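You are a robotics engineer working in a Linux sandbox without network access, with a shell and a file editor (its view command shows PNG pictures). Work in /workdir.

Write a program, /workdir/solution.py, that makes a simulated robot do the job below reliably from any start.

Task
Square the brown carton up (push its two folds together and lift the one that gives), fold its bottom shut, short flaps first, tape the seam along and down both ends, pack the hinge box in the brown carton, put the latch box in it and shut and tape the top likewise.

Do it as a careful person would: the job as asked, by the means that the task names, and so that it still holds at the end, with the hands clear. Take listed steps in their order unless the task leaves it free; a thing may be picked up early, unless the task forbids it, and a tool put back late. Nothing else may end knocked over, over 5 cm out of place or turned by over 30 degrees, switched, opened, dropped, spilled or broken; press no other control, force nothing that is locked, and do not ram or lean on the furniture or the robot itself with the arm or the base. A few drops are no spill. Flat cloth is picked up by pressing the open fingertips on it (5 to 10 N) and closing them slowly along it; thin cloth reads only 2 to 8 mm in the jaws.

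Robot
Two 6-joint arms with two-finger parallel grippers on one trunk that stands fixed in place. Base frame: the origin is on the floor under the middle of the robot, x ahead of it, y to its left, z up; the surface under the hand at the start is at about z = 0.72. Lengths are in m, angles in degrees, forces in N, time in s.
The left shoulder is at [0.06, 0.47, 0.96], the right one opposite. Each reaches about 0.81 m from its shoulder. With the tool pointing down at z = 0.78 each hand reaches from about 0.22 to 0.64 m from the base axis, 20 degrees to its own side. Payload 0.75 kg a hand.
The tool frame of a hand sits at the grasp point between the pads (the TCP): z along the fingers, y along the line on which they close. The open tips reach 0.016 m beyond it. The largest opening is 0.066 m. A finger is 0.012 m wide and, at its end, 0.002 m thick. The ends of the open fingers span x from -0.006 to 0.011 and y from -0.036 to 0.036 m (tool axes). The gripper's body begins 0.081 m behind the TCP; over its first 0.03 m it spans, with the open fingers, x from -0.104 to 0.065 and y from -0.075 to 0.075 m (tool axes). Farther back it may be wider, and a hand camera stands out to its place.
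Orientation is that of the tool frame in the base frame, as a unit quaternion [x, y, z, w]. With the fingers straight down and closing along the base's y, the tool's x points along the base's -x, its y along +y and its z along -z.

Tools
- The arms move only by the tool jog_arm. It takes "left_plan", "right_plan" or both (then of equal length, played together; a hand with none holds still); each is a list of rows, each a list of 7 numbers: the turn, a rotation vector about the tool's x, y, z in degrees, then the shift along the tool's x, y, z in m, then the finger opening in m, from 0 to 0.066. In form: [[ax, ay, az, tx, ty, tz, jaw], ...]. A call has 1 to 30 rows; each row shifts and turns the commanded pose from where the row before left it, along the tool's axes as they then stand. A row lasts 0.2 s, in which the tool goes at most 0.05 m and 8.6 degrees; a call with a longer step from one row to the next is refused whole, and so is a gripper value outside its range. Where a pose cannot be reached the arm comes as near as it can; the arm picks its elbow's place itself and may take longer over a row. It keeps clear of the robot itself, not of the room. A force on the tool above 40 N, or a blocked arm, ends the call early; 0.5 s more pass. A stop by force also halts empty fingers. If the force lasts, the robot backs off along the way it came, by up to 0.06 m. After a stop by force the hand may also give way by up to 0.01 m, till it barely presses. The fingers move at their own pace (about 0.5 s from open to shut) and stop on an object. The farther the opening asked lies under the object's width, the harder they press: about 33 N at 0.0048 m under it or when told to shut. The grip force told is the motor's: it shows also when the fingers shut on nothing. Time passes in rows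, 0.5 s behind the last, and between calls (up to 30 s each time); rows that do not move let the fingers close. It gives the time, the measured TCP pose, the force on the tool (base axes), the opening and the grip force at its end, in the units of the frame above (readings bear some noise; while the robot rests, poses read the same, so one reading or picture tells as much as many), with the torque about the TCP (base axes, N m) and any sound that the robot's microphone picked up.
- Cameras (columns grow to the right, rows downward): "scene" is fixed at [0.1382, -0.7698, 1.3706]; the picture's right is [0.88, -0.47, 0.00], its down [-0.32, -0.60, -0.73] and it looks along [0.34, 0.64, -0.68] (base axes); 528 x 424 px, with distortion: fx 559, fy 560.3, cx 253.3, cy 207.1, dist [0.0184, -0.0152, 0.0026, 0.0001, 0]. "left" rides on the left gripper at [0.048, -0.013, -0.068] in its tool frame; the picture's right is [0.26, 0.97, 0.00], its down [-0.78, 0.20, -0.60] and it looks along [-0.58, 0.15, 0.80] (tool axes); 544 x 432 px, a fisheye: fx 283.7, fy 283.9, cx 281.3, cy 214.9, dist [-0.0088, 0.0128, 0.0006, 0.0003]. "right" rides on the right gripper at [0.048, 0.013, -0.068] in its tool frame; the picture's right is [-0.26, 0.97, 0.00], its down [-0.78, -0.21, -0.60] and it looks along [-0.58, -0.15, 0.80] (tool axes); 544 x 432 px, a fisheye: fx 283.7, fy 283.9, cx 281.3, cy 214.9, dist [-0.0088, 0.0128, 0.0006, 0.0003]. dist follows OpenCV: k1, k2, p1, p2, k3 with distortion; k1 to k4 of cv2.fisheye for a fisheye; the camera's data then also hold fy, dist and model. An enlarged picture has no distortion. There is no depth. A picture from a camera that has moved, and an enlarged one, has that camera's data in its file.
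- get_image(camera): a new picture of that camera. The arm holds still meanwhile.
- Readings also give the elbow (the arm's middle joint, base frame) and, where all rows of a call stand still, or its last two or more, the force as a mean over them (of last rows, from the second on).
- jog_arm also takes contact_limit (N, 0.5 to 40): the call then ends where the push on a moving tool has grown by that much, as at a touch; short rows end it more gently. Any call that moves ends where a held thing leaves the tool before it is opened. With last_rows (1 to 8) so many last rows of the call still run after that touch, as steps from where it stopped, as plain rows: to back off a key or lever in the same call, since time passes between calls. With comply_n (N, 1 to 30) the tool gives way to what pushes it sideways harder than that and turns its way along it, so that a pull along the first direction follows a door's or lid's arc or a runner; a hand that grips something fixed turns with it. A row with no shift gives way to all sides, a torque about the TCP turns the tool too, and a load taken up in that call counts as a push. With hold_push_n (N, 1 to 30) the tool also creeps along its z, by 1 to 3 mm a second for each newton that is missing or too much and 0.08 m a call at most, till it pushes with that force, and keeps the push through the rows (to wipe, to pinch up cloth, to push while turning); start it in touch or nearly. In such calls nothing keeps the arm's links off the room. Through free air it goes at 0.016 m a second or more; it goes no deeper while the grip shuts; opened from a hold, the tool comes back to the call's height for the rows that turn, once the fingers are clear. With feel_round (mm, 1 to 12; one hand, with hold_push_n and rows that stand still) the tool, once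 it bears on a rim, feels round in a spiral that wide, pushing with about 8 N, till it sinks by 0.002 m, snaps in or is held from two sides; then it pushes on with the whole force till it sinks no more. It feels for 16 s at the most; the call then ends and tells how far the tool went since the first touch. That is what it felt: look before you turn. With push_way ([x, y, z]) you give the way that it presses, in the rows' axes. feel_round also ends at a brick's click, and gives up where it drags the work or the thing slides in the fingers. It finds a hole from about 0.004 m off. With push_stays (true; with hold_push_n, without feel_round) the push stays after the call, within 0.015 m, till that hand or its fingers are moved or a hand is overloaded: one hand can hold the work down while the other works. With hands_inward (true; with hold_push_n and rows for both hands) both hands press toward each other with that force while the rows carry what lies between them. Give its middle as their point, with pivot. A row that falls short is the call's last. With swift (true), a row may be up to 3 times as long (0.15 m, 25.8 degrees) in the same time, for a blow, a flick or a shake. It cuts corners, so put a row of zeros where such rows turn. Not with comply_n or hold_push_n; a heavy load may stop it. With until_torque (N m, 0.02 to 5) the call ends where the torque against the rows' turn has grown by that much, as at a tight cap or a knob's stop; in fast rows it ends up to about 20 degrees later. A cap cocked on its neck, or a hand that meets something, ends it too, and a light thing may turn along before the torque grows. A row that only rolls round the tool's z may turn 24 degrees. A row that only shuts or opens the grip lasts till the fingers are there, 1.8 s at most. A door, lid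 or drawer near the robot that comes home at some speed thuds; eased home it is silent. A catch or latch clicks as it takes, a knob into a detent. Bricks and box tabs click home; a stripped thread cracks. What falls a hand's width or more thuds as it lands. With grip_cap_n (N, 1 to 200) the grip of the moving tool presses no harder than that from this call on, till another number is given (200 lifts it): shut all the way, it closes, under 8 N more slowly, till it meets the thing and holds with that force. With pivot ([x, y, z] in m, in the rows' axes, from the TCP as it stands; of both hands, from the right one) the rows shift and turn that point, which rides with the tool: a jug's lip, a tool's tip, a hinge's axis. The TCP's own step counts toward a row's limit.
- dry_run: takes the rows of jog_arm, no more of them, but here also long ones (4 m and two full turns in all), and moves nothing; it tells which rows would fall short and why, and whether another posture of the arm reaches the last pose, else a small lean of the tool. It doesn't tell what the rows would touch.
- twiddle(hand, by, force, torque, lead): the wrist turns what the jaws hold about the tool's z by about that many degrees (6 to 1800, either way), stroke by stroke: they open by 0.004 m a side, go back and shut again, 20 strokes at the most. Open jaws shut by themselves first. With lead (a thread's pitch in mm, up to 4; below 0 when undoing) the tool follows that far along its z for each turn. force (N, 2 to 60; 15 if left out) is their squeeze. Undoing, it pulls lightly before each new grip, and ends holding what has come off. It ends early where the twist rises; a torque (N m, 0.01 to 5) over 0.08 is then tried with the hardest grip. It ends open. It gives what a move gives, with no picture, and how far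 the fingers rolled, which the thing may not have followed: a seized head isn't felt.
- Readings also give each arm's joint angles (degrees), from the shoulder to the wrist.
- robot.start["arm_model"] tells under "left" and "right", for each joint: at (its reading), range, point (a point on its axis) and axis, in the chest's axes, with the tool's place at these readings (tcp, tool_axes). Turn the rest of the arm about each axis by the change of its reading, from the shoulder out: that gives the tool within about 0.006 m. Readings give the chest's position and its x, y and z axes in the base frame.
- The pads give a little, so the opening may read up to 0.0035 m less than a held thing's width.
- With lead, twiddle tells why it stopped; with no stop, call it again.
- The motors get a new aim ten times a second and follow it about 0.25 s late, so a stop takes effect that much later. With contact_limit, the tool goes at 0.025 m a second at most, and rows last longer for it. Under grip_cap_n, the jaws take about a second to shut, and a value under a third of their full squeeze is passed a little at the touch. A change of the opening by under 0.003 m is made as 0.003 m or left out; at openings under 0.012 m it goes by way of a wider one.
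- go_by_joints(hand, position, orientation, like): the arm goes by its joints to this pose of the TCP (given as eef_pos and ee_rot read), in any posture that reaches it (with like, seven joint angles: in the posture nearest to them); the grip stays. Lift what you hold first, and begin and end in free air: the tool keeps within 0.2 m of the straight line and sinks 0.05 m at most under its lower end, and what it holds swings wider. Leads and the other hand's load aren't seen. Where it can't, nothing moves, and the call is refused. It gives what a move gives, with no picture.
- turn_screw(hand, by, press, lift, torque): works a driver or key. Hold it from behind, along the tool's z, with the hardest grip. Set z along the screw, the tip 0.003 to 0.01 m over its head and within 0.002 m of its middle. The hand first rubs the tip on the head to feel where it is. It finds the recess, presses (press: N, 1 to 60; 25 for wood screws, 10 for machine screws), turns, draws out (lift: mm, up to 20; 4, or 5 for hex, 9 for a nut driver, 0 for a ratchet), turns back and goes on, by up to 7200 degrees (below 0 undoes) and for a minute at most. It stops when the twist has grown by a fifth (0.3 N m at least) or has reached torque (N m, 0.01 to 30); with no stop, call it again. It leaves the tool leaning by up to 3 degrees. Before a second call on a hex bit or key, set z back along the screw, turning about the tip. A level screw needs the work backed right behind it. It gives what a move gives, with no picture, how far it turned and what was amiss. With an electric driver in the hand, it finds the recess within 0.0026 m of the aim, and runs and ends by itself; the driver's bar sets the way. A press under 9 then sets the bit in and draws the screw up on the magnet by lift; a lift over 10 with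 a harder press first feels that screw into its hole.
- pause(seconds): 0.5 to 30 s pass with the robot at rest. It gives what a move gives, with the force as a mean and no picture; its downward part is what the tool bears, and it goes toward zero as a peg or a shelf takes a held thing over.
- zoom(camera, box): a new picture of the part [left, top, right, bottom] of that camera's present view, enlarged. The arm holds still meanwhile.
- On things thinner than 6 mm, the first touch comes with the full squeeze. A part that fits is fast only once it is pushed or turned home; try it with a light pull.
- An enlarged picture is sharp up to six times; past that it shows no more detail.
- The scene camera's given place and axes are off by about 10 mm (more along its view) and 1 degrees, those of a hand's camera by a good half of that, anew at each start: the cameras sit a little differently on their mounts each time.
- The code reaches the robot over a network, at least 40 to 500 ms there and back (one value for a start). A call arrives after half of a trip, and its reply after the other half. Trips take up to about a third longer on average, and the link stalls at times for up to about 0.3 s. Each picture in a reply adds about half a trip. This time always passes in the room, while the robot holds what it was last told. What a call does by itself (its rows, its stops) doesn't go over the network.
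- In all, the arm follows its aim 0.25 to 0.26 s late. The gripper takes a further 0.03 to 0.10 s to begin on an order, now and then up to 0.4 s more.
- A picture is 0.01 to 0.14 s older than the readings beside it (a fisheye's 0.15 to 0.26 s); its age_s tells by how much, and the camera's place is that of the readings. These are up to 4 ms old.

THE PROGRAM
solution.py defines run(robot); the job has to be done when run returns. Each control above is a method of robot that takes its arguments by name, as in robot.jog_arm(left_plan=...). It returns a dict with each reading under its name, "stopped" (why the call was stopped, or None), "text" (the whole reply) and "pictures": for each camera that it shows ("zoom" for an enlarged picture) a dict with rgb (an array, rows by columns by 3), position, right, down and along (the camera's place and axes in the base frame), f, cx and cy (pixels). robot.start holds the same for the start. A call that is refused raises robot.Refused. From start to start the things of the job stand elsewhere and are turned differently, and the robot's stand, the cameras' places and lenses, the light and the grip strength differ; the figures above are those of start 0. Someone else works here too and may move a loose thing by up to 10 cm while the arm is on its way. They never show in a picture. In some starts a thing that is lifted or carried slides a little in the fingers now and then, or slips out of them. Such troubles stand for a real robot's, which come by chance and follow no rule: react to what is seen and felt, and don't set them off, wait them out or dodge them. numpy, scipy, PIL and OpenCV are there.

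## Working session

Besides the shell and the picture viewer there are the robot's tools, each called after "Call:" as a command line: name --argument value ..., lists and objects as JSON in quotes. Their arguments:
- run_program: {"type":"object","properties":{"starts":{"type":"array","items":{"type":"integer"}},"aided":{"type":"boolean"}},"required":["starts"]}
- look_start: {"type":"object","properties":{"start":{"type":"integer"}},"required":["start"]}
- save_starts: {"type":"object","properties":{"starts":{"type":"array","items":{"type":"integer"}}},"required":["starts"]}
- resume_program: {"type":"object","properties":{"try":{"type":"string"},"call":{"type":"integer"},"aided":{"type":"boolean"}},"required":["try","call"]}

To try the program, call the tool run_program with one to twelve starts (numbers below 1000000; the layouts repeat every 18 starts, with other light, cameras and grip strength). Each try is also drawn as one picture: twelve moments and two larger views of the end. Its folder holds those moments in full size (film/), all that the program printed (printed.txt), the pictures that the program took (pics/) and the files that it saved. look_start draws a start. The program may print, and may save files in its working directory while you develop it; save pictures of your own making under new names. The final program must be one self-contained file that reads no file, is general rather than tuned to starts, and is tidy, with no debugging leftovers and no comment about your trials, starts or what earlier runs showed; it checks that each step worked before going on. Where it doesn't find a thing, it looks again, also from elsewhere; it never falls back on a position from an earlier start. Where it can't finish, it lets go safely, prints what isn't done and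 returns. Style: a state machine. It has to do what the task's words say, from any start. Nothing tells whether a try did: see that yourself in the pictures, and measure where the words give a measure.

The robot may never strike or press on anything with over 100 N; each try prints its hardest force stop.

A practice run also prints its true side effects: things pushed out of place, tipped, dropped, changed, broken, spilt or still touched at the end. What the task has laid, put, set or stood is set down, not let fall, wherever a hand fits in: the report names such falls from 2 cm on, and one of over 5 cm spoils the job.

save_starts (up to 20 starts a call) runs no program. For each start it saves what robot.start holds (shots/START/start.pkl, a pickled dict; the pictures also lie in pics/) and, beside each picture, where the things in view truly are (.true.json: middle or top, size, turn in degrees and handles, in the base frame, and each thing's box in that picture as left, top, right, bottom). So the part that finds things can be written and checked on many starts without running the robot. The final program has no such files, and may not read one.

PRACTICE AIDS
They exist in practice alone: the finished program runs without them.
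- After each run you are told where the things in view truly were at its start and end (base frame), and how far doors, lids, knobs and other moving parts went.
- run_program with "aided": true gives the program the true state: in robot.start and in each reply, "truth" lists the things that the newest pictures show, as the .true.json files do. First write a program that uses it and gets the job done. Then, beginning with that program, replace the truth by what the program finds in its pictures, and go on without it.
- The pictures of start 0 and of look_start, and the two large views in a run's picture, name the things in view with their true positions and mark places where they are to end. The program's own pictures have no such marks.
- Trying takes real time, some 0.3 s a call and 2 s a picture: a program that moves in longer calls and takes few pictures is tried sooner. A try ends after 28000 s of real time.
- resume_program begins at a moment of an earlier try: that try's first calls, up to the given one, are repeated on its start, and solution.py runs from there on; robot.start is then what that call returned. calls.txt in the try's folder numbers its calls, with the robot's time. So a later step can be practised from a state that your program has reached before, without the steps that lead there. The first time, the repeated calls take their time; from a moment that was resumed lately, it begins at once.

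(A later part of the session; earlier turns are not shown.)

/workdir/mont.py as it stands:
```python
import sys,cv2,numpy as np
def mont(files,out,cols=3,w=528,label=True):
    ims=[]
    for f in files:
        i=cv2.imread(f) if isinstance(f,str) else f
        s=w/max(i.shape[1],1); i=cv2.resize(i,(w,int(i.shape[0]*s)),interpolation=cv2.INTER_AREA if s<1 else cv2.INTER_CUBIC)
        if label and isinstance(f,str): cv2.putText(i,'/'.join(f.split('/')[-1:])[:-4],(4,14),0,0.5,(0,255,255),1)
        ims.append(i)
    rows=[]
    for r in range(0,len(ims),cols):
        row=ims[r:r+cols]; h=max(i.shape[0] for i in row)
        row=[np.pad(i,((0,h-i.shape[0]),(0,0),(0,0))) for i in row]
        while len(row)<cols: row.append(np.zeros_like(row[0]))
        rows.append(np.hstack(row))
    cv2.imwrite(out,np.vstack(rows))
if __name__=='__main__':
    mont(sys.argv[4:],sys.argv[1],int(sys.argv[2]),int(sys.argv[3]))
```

View /workdir/pics/m.png

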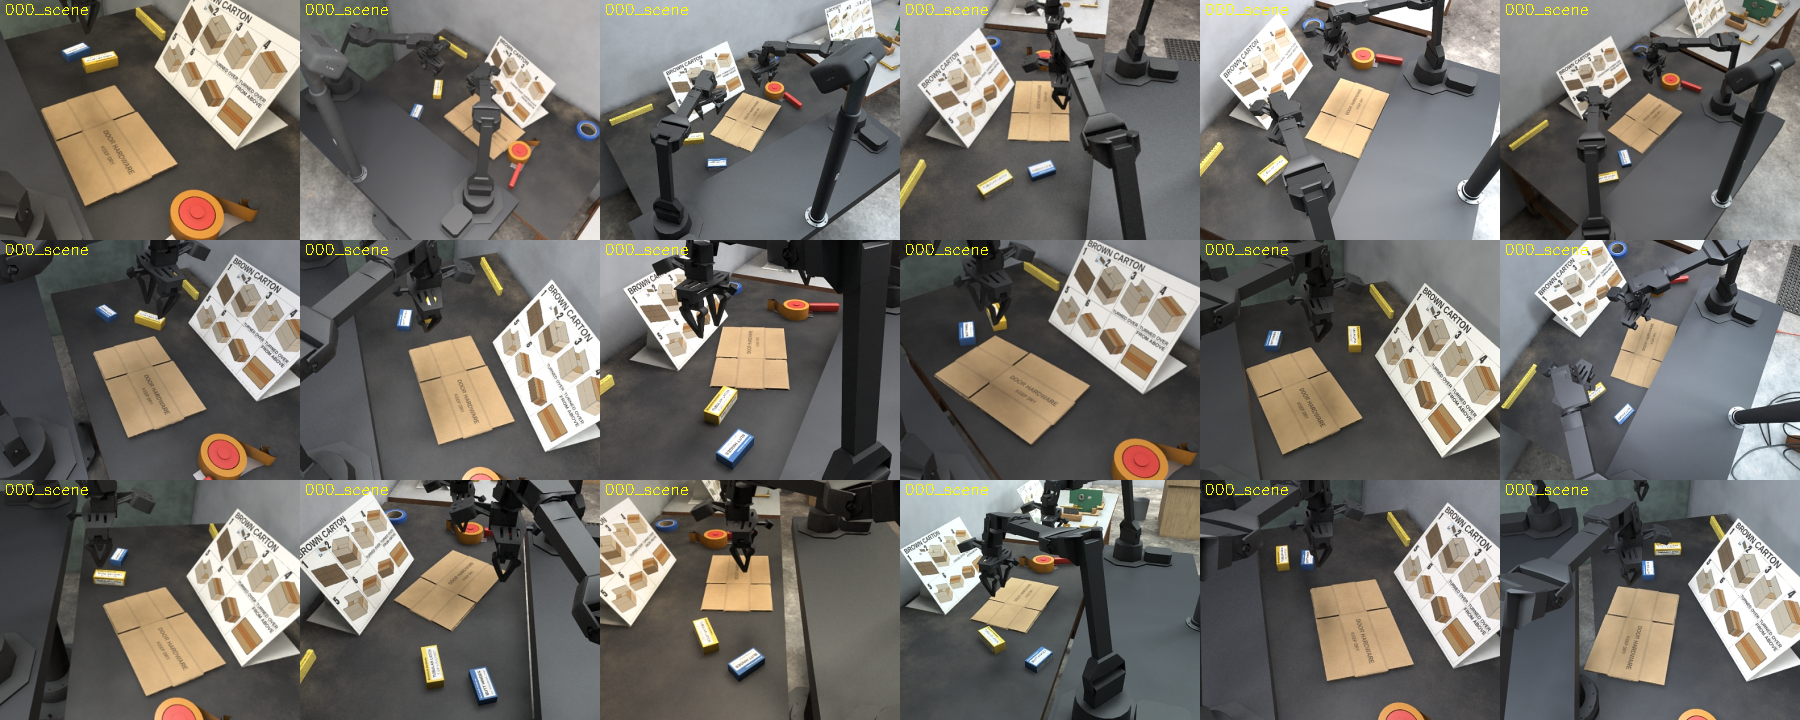

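```bash
cd /workdir; ls; ls dev; wc -l dev/*.py; cat dev/mk.sh dev/last.sh
```

```text
__pycache__
dev
mont.py
pics
runs
shots
solution.py
start0
an1.py
an2.py
an3.py
an4.py
an5.py
an6.py
base.py
cam.py
cart.py
e1.py
e10.py
e2.py
e3.py
e4.py
e5.py
e6.py
e7.py
e8.py
e9.py
geo.py
gunlib.py
kin.py
last.sh
lay.py
lib.py
log.txt
mk.sh
p1.py
p2.py
poses.pkl
tour.py
x1.py
x2.py
x3.py
x4.py
   27 dev/an1.py
   19 dev/an2.py
   11 dev/an3.py
   81 dev/an4.py
   33 dev/an5.py
   23 dev/an6.py
  143 dev/base.py
   45 dev/cam.py
   26 dev/cart.py
   26 dev/e1.py
   24 dev/e10.py
   16 dev/e2.py
   15 dev/e3.py
   20 dev/e4.py
   18 dev/e5.py
   11 dev/e6.py
   16 dev/e7.py
   18 dev/e8.py
   14 dev/e9.py
   43 dev/geo.py
   48 dev/gunlib.py
   81 dev/kin.py
   26 dev/lay.py
    7 dev/lib.py
  114 dev/p1.py
   55 dev/p2.py
   30 dev/tour.py
    5 dev/x1.py
   17 dev/x2.py
   15 dev/x3.py
    6 dev/x4.py
 1033 total
#!/bin/bash
# mk.sh exp.py : build solution.py from the library and one experiment
cd /workdir/dev; cat kin.py base.py "$@" > ../solution.py; python3 -m py_compile ../solution.py
#!/bin/bash
# last.sh [cols width] : print log of the newest run and make a montage of its saved pictures
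d=$(ls -d /workdir/runs/* | tail -1); echo $d; cut -c1-${CUT:-230} $d/log.txt | tail -${TAIL:-70}; tail -5 $d/printed.txt | cut -c1-300
rm -f /workdir/pics/m.png; f=$(ls $d/v*.png 2>/dev/null); [ -n "$f" ] && python3 /workdir/mont.py /workdir/pics/m.png ${1:-3} ${2:-528} $f; true
```

```bash
cd /workdir/dev; cat kin.py cam.py base.py
```

```text
import math
import numpy as np
from scipy.spatial.transform import Rotation as Rot

def unit(v):
    v = np.asarray(v, float)
    return v / np.linalg.norm(v)

def rot(axis, deg):
    return Rot.from_rotvec(unit(axis) * np.radians(deg)).as_matrix()

def rx(d):
    c, s = math.cos(math.radians(d)), math.sin(math.radians(d))
    return np.array([[1, 0, 0], [0, c, -s], [0, s, c]])

def ry(d):
    c, s = math.cos(math.radians(d)), math.sin(math.radians(d))
    return np.array([[c, 0, s], [0, 1, 0], [-s, 0, c]])

def rz(d):
    c, s = math.cos(math.radians(d)), math.sin(math.radians(d))
    return np.array([[c, -s, 0], [s, c, 0], [0, 0, 1]])

def pose(p, R=np.eye(3)):
    T = np.eye(4); T[:3, :3] = R; T[:3, 3] = p
    return T

def inv(T):
    return pose(-T[:3, :3].T @ T[:3, 3], T[:3, :3].T)

def apply(T, p):
    return np.asarray(p, float) @ T[:3, :3].T + T[:3, 3]

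def rotvec(R):
    return Rot.from_matrix(R).as_rotvec(degrees=True)

def aim(z, y):
    """Tool axes with the fingers along z and closing as nearly along y as can be."""
    z = unit(z); x = unit(np.cross(y, z))
    return np.column_stack([x, np.cross(z, x), z])

DOWN = aim([0, 0, -1], [0, 1, 0])
SIDE = {'left': 1, 'right': -1}
LIM = np.array([[-175, 175], [-104, 70], [2, 178], [-175, 175], [-105, 126], [-175, 175]], float)
UPPER, FORE, HAND, KNEE = 0.30594, 0.3, 0.1997, 11.31
TOOL0 = np.array([[0, 0, 1], [0, 1, 0], [-1, 0, 0]], float)

def chain(hand, q):
    """Frames after each of the six joints, and the tool pose."""
    s = SIDE[hand]
    T = pose([0.06, 0.47 * s, 0.96], rz(-s * q[0])); F = [T]
    T = T @ pose([0, 0, 0], ry(q[1])); F.append(T)
    T = T @ pose([0.06, 0, 0.3], ry(q[2] - 90)); F.append(T)
    T = T @ pose([0.2, 0, 0], rx(-s * q[3])); F.append(T)
    T = T @ pose([0.1, 0, 0], ry(q[4])); F.append(T)
    T = T @ pose([0.1047, 0, 0], rx(-s * q[5])); F.append(T)
    return F, T @ pose([HAND - 0.1047, 0, 0], TOOL0)

def fk(hand, q):
    return chain(hand, q)[1]

def wrap(a):
    return (a + 180.0) % 360.0 - 180.0

def ik(hand, T, near=None):
    """Joint angles (elbow up) for a tool pose, with the wrist as near as can be to the given angles."""
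    s = SIDE[hand]
    w = T[:3, 3] - HAND * T[:3, 2] - [0.06, 0.47 * s, 0.96]
    head = np.degrees(np.arctan2(w[1], w[0])); r = np.hypot(w[0], w[1]); d = np.linalg.norm(w)
    if d > UPPER + FORE - 1e-4: return None
    a = np.degrees(np.arccos((UPPER**2 + d * d - FORE**2) / (2 * UPPER * d)))
    b = np.degrees(np.arccos((UPPER**2 + FORE**2 - d * d) / (2 * UPPER * FORE)))
    q2 = np.degrees(np.arctan2(r, w[2])) - a - KNEE
    q3 = 180 - b + KNEE
    M = (rz(head) @ ry(q2 + q3 - 90)).T @ T[:3, :3] @ TOOL0.T
    a5 = np.degrees(np.arccos(np.clip(M[0, 0], -1, 1)))
    a4 = np.degrees(np.arctan2(M[1, 0], -M[2, 0])); a6 = np.degrees(np.arctan2(M[0, 1], M[0, 2]))
    q = np.array([-s * head, q2, q3, -s * a4, a5, -s * a6])
    if near is None: return q
    both = [near + wrap(v - near) for v in (q, q * [1, 1, 1, 1, -1, 1] + [0, 0, 0, 180, 0, 180])]
    return min(both, key=lambda v: np.abs(v - near).sum())
class Cam:
    """A picture with its camera: world points to pixels and back."""
    def __init__(s, p, T=None):
        s.rgb = p.get('rgb'); s.f = p['f']; s.fy = p.get('fy', p['f']); s.cx = p['cx']; s.cy = p['cy']
        s.model = p.get('model', 'plain'); s.k = np.asarray(p.get('dist', np.zeros(5)), float)
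        u, _, v = np.linalg.svd(np.column_stack([p['right'], p['down'], p['along']]))
        s.told = pose(p['position'], u @ v)
        s.T = s.told if T is None else T
    def pix(s, P, T=None):
        T = s.T if T is None else T
        c = (np.asarray(P, float) - T[:3, 3]) @ T[:3, :3]
        x, y, z = c[..., 0], c[..., 1], c[..., 2]; k = s.k
        if s.model == 'fisheye':
            r = np.maximum(np.hypot(x, y), 1e-9); t = np.arctan2(r, z); t2 = t * t
            d = t * (1 + t2 * (k[0] + t2 * (k[1] + t2 * (k[2] + t2 * k[3])))) / r
            x, y = x * d, y * d
        else:
            z = np.maximum(z, 1e-3); x, y = x / z, y / z
            if s.model == 'radial':
                r2 = np.minimum(x * x + y * y, 1.5); d = 1 + r2 * (k[0] + r2 * (k[1] + r2 * k[4]))
                x, y = x * d + 2 * k[2] * x * y + k[3] * (r2 + 2 * x * x), y * d + k[2] * (r2 + 2 * y * y) + 2 * k[3] * x * y
        return np.stack([s.f * x + s.cx, s.fy * y + s.cy], -1)
    def ray(s, uv):
        uv = np.asarray(uv, float); k = s.k
        x, y = (uv[..., 0] - s.cx) / s.f, (uv[..., 1] - s.cy) / s.fy
        if s.model == 'fisheye':
            d = np.maximum(np.hypot(x, y), 1e-9); t = d.copy()
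            for _ in range(6):
                t2 = t * t; t = d / (1 + t2 * (k[0] + t2 * (k[1] + t2 * (k[2] + t2 * k[3]))))
            c = np.stack([x / d * np.sin(t), y / d * np.sin(t), np.cos(t)], -1)
        else:
            if s.model == 'radial':
                x0, y0 = x, y
                for _ in range(5):
                    r2 = x * x + y * y; d = 1 + r2 * (k[0] + r2 * (k[1] + r2 * k[4]))
                    x, y = (x0 - 2 * k[2] * x * y - k[3] * (r2 + 2 * x * x)) / d, (y0 - k[2] * (r2 + 2 * y * y) - 2 * k[3] * x * y) / d
            c = np.stack([x, y, np.ones_like(x)], -1); c = c / np.linalg.norm(c, axis=-1, keepdims=True)
        return c @ s.T[:3, :3].T
    def on_level(s, uv, z):
        d = s.ray(uv); o = s.T[:3, 3]
        return o + d * ((z - o[2]) / np.minimum(d[..., 2], -1e-3))[..., None]

def nudge(T, d):
    """The pose T shifted by d[:3] (m) and turned by d[3:] (degrees), both in base axes."""
    return pose(T[:3, 3] + d[:3], Rot.from_rotvec(d[3:6], degrees=True).as_matrix() @ T[:3, :3])
import pickle, cv2, json
np.set_printoptions(precision=4, suppress=True, linewidth=160)
_f=open('log.txt','a')
def print(*a):
    _f.write(' '.join(map(str,a))+'\n'); _f.flush()
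def lead(h, q, drag):
    """How far the command must lie from the joint angles q, against sag and friction."""
    F, T = chain(h, q); hand = apply(T, [0, 0, -0.1]); elbow, wrist = F[2][:3, 3], F[4][:3, 3]
    arm = lambda j, k, p: np.cross(p - F[j][:3, 3], [0, 0, -1.0]) @ F[j][:3, k]
    load = np.array([0, 10 * arm(1, 1, hand) + 7 * arm(1, 1, elbow) + 8 * arm(1, 1, wrist), 10 * arm(2, 1, hand) + 5 * arm(2, 1, wrist),
                     -SIDE[h] * 10 * arm(3, 0, hand), 10 * arm(4, 1, hand), 0])
    return drag * ([0.155, 0.45, 0.29, 0.125, 0.25, 0.19] + np.abs(load) * [0, 0.075, 0.027, 0.125, 0, 0]) - load * [0, 0.08, -0.03, 0.2, 0.16, 0]
GIVE = np.array([0.23, 0.42, 0.18, 0.7, 0.3, 3.0])
def give(h, q, force, local=(0, 0, 0.016)):
    """How far the soft joints give way when the tool pushes with that force."""
    F, T = chain(h, q); p = apply(T, local); s = SIDE[h]
    axes = [-s * F[0][:3, 2], F[1][:3, 1], F[2][:3, 1], -s * F[3][:3, 0], F[4][:3, 1], -s * F[5][:3, 0]]
    return GIVE * [np.cross(p - f[:3, 3], force) @ a for f, a in zip(F, axes)]
def at(p, R, local=(0, 0, 0.016)):
    return pose(np.array(p, float) - R @ np.array(local, float), R)
def shift(T, d): return pose(T[:3, 3] + d, T[:3, :3])
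def blend(a, b, t):
    w = Rot.from_matrix(a[:3, :3].T @ b[:3, :3]).as_rotvec()
    return pose(a[:3, 3] + (b[:3, 3] - a[:3, 3]) * t, a[:3, :3] @ Rot.from_rotvec(w * t).as_matrix())
def apart(a, b):
    return np.linalg.norm(b[:3, 3] - a[:3, 3]), np.linalg.norm(rotvec(a[:3, :3].T @ b[:3, :3]))
class Bot:
    def __init__(s, robot, off=None):
        s.robot = robot; s.r = robot.start; s.log = []; s.n = 0
        s.off = {h: np.array(off[h]) if off else np.zeros(6) for h in SIDE}
        s.cmd = {h: shift(s.read(h), [0, 0, 0.0025]) for h in SIDE}
        s.goal = {h: s.q(h) for h in SIDE}
        s.drag = {h: np.zeros(6) for h in SIDE}
        s.jaw = {h: float(np.clip(s.r[h + '_finger_gap'], 0, 0.066)) for h in SIDE}
        s.load = {h: np.zeros(3) for h in SIDE}; s.tool = {h: (0, 0, 0.016) for h in SIDE}
        s.truth = {}; s.note(s.r)
    def restore(s, run, n):
        L = pickle.load(open(f'/workdir/runs/{run}/state.pkl', 'rb'))
        Ln = pickle.loads(pickle.dumps(L[n])); s.cmd, s.goal, s.drag, s.jaw, r = Ln[:5]; s.n = n
        if len(Ln) > 5: s.load, s.tool, s.memo = Ln[5:]
        if 'left_eef_pos' not in s.r: s.r = r
        s.states = {k: v for k, v in L.items() if k <= n}
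    states = {}; memo = {}
    def keep(s):
        s.states[s.n] = pickle.loads(pickle.dumps((s.cmd, s.goal, s.drag, s.jaw, {k: v for k, v in s.r.items() if k not in ('pictures', 'truth')}, s.load, s.tool, s.memo)))
        pickle.dump(s.states, open('state.pkl', 'wb'))
    def note(s, r):
        s.seen = set()
        for t in r.get('truth', []) or []: s.truth[t['name']] = t; s.seen.add(t['name'])
    def call(s, name, **kw):
        r = getattr(s.robot, name)(**kw); s.n += 1
        s.log.append((name, kw, {k: v for k, v in r.items() if k != 'pictures'}, {h: s.cmd[h].copy() for h in SIDE}))
        if 'left_eef_pos' in r: s.r = r
        s.note(r); s.keep()
        for l in r['text'].split('\n'):
            if l.startswith(('heard','right hand','left hand')): print('      ~',s.n,l[:140])
        return r
    def dump(s): pickle.dump(s.log, open('log.pkl', 'wb'))
    def read(s, h): return pose(s.r[h + '_eef_pos'], Rot.from_quat(s.r[h + '_ee_rot']).as_matrix())
    def q(s, h): return ik(h, s.read(h), np.delete(s.r[h + '_joint angles'], 2)) + s.off[h]
    def meas(s, h): return fk(h, s.q(h))
    def aim(s, h): return fk(h, s.goal[h])
    def force(s, h): return np.array(s.r[h + '_wrist_force'])
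    def show(s, tag, hands=('left', 'right')):
        for h in hands:
            M = s.meas(h); C = s.aim(h)
            print(f"[{s.n}] {tag} {h[0]} p{M[:3,3]} d{np.round((M[:3,3]-C[:3,3])*1000,1)} dr{np.round(rotvec(M[:3,:3]@C[:3,:3].T),1)} F{s.force(h)} T{s.r[h+'_ft_torque']} gap {s.r[h+'_finger_gap']} g {s.r[h+'_grasp_force']} q{s.q(h).round(0)}", (s.r['stopped'] or '')[:90])
        extra = [l for l in s.r['text'].split('\n') if not l.startswith(('clock', 'left_', 'right_', 'chest', 'right joints', 'left joints', 'stops so far', 'stopped in'))]
        if extra: print('    ', extra)
    def carton(s, tag=''):
        t = s.truth; o = f'[{s.n}] {tag} '
        g = lambda n: ('%.0f' % t[n]['now'] + ('' if n in s.seen else '?')) if n in t else '-'
        if 'brown carton' in t: c = t['brown carton']; o += f"c{c['centre']}{'' if 'brown carton' in s.seen else '?'} yaw {c['yaw']} tilt {c['tilt']} "
        o += 'wall ' + ' '.join(g('brown carton %s wall' % w) for w in ('left', 'right', 'back'))
        for e in ('bottom', 'top'):
            o += ' | %s LRFB ' % e + ' '.join(g('brown carton %s %s flap' % (w, e)) for w in ('left', 'right', 'front', 'back'))
        print('    ', o)
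    def go(s, left=None, right=None, step=0.03, turn=7.0, jaw=None, hold=0, joints=False, free=False, push=None, **kw):
        """Each hand runs through its list of poses (or joint angles); both lists are played together."""
        paths = {h: ([p] if isinstance(p, np.ndarray) else list(p)) for h, p in (('left', left), ('right', right)) if p is not None}
        for h in push or {}: paths.setdefault(h, [s.goal[h]])
        if jaw:
            for h in jaw: paths.setdefault(h, [s.goal[h]])
            s.jaw.update(jaw)
        seq = {h: [s.goal[h]] for h in paths}
        for i in range(max(len(p) for p in paths.values())):
            way = {}
            for h, p in paths.items():
                a, b = seq[h][-1], p[min(i, len(p) - 1)]
                if b.ndim == 2 and joints: b = ik(h, b)
                if b.ndim == 1: way[h] = lambda t, h=h, a=a, b=b: a + (b - a) * t
                else: way[h] = lambda t, h=h, a=fk(h, a), b=b: ik(h, blend(a, b, t), seq[h][-1])
            k = 1
            for h in way:
                P = [fk(h, way[h](t)) for t in np.linspace(0, 1, 7)]
                d = np.array([apart(a, b) for a, b in zip(P, P[1:])]).max(0) * 6
                k = max(k, int(np.ceil(max(d[0] / step, d[1] / turn) - 1e-6)))
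            for j in range(1, k + 1):
                for h in way: seq[h].append(way[h](j / k))
        for h in seq:
            seq[h] += [seq[h][-1]] * hold
            Q = np.array(seq[h])
            if (Q < LIM[:, 0]).any() or (Q > LIM[:, 1]).any(): print('!! limit', h, Q.min(0).round(), Q.max(0).round())
        m = len(next(iter(seq.values()))) - 1
        load0 = dict(s.load); s.load.update({h: np.array(f, float) for h, f in (push or {}).items()})
        for i in range(0, m, 30):
            plan = {}
            for h, Q in seq.items():
                rows = []
                for j, (a, b) in enumerate(zip(Q[i:i + 30], Q[i + 1:i + 31])):
                    F = load0[h] + (s.load[h] - load0[h]) * min(1, (i + j + 1) / (m - hold))
                    s.drag[h] = np.clip(s.drag[h] + (b - a) / 0.25, -1, 1)
                    C = fk(h, b - s.off[h] + lead(h, b, s.drag[h]) + give(h, b, F, s.tool[h]) + give(h, b, *s.memo.get('carry' + h, ([0, 0, 0], [0, 0, 0]))))
                    d, w = apart(s.cmd[h], C); C = blend(s.cmd[h], C, min(1, 0.049 / max(d, 1e-9), 8.5 / max(w, 1e-9)))
                    D = inv(s.cmd[h]) @ C; s.cmd[h] = C; s.goal[h] = b
                    rows.append([*map(float, rotvec(D[:3, :3])), *map(float, D[:3, 3]), float(s.jaw[h])])
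                plan[h + '_plan'] = rows
            r = s.call('jog_arm', **plan, **kw)
            if r['stopped']:
                for h in seq: s.cmd[h] = s.read(h); s.goal[h] = s.q(h); s.drag[h] = np.zeros(6); s.load[h] = np.zeros(3)
                break
        if 'hold_push_n' in kw or 'comply_n' in kw:
            for h in seq: s.goal[h] = s.q(h); s.cmd[h] = fk(h, s.goal[h] - s.off[h] + lead(h, s.goal[h], s.drag[h]))
        elif free and not r['stopped']:
            for h in seq: s.cmd[h] = blend(s.cmd[h], fk(h, s.q(h) - s.off[h] + lead(h, s.q(h), s.drag[h])), 0.6)
        s.keep()
        return r
    def pic(s, cam, name=None, box=None):
        r = s.call('zoom', camera=cam, box=[int(v) for v in box]) if box is not None else s.call('get_image', camera=cam)
        p = r['pictures']['zoom' if box is not None else cam]
        if name:
            cv2.imwrite(name + '.png', p['rgb'][:, :, ::-1])
            pickle.dump((p, {h: s.q(h) for h in SIDE}, r.get('truth')), open(name + '.pkl', 'wb'))
        return p
OFF0={'left':[0.55,0.76,-0.96,-2.36,1.49,-1.82],'right':[1.22,-0.01,0.62,-3.03,-1.77,-5.37]}
OFF0={'left':[0.55,0.76,-0.96,-2.36,1.49,-1.82],'right':[1.22,-0.01,0.62,-3.03,-1.77,-5.37]}
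def mount(h):
    s = SIDE[h]; u, _, v = np.linalg.svd(np.column_stack([[0.26 * s, 0.97, 0], [-0.78, 0.205 * s, -0.6], [-0.58, 0.15 * s, 0.8]]))
    return pose([0.048, -0.013 * s, -0.068], u @ v)
def view(h, target, R, dist):
    """tool pose with axes R whose camera looks at the target from that far"""
    C = pose([0, 0, 0], R) @ mount(h)
    return pose(np.array(target) - dist * C[:3, 2] - C[:3, 3], R)
```

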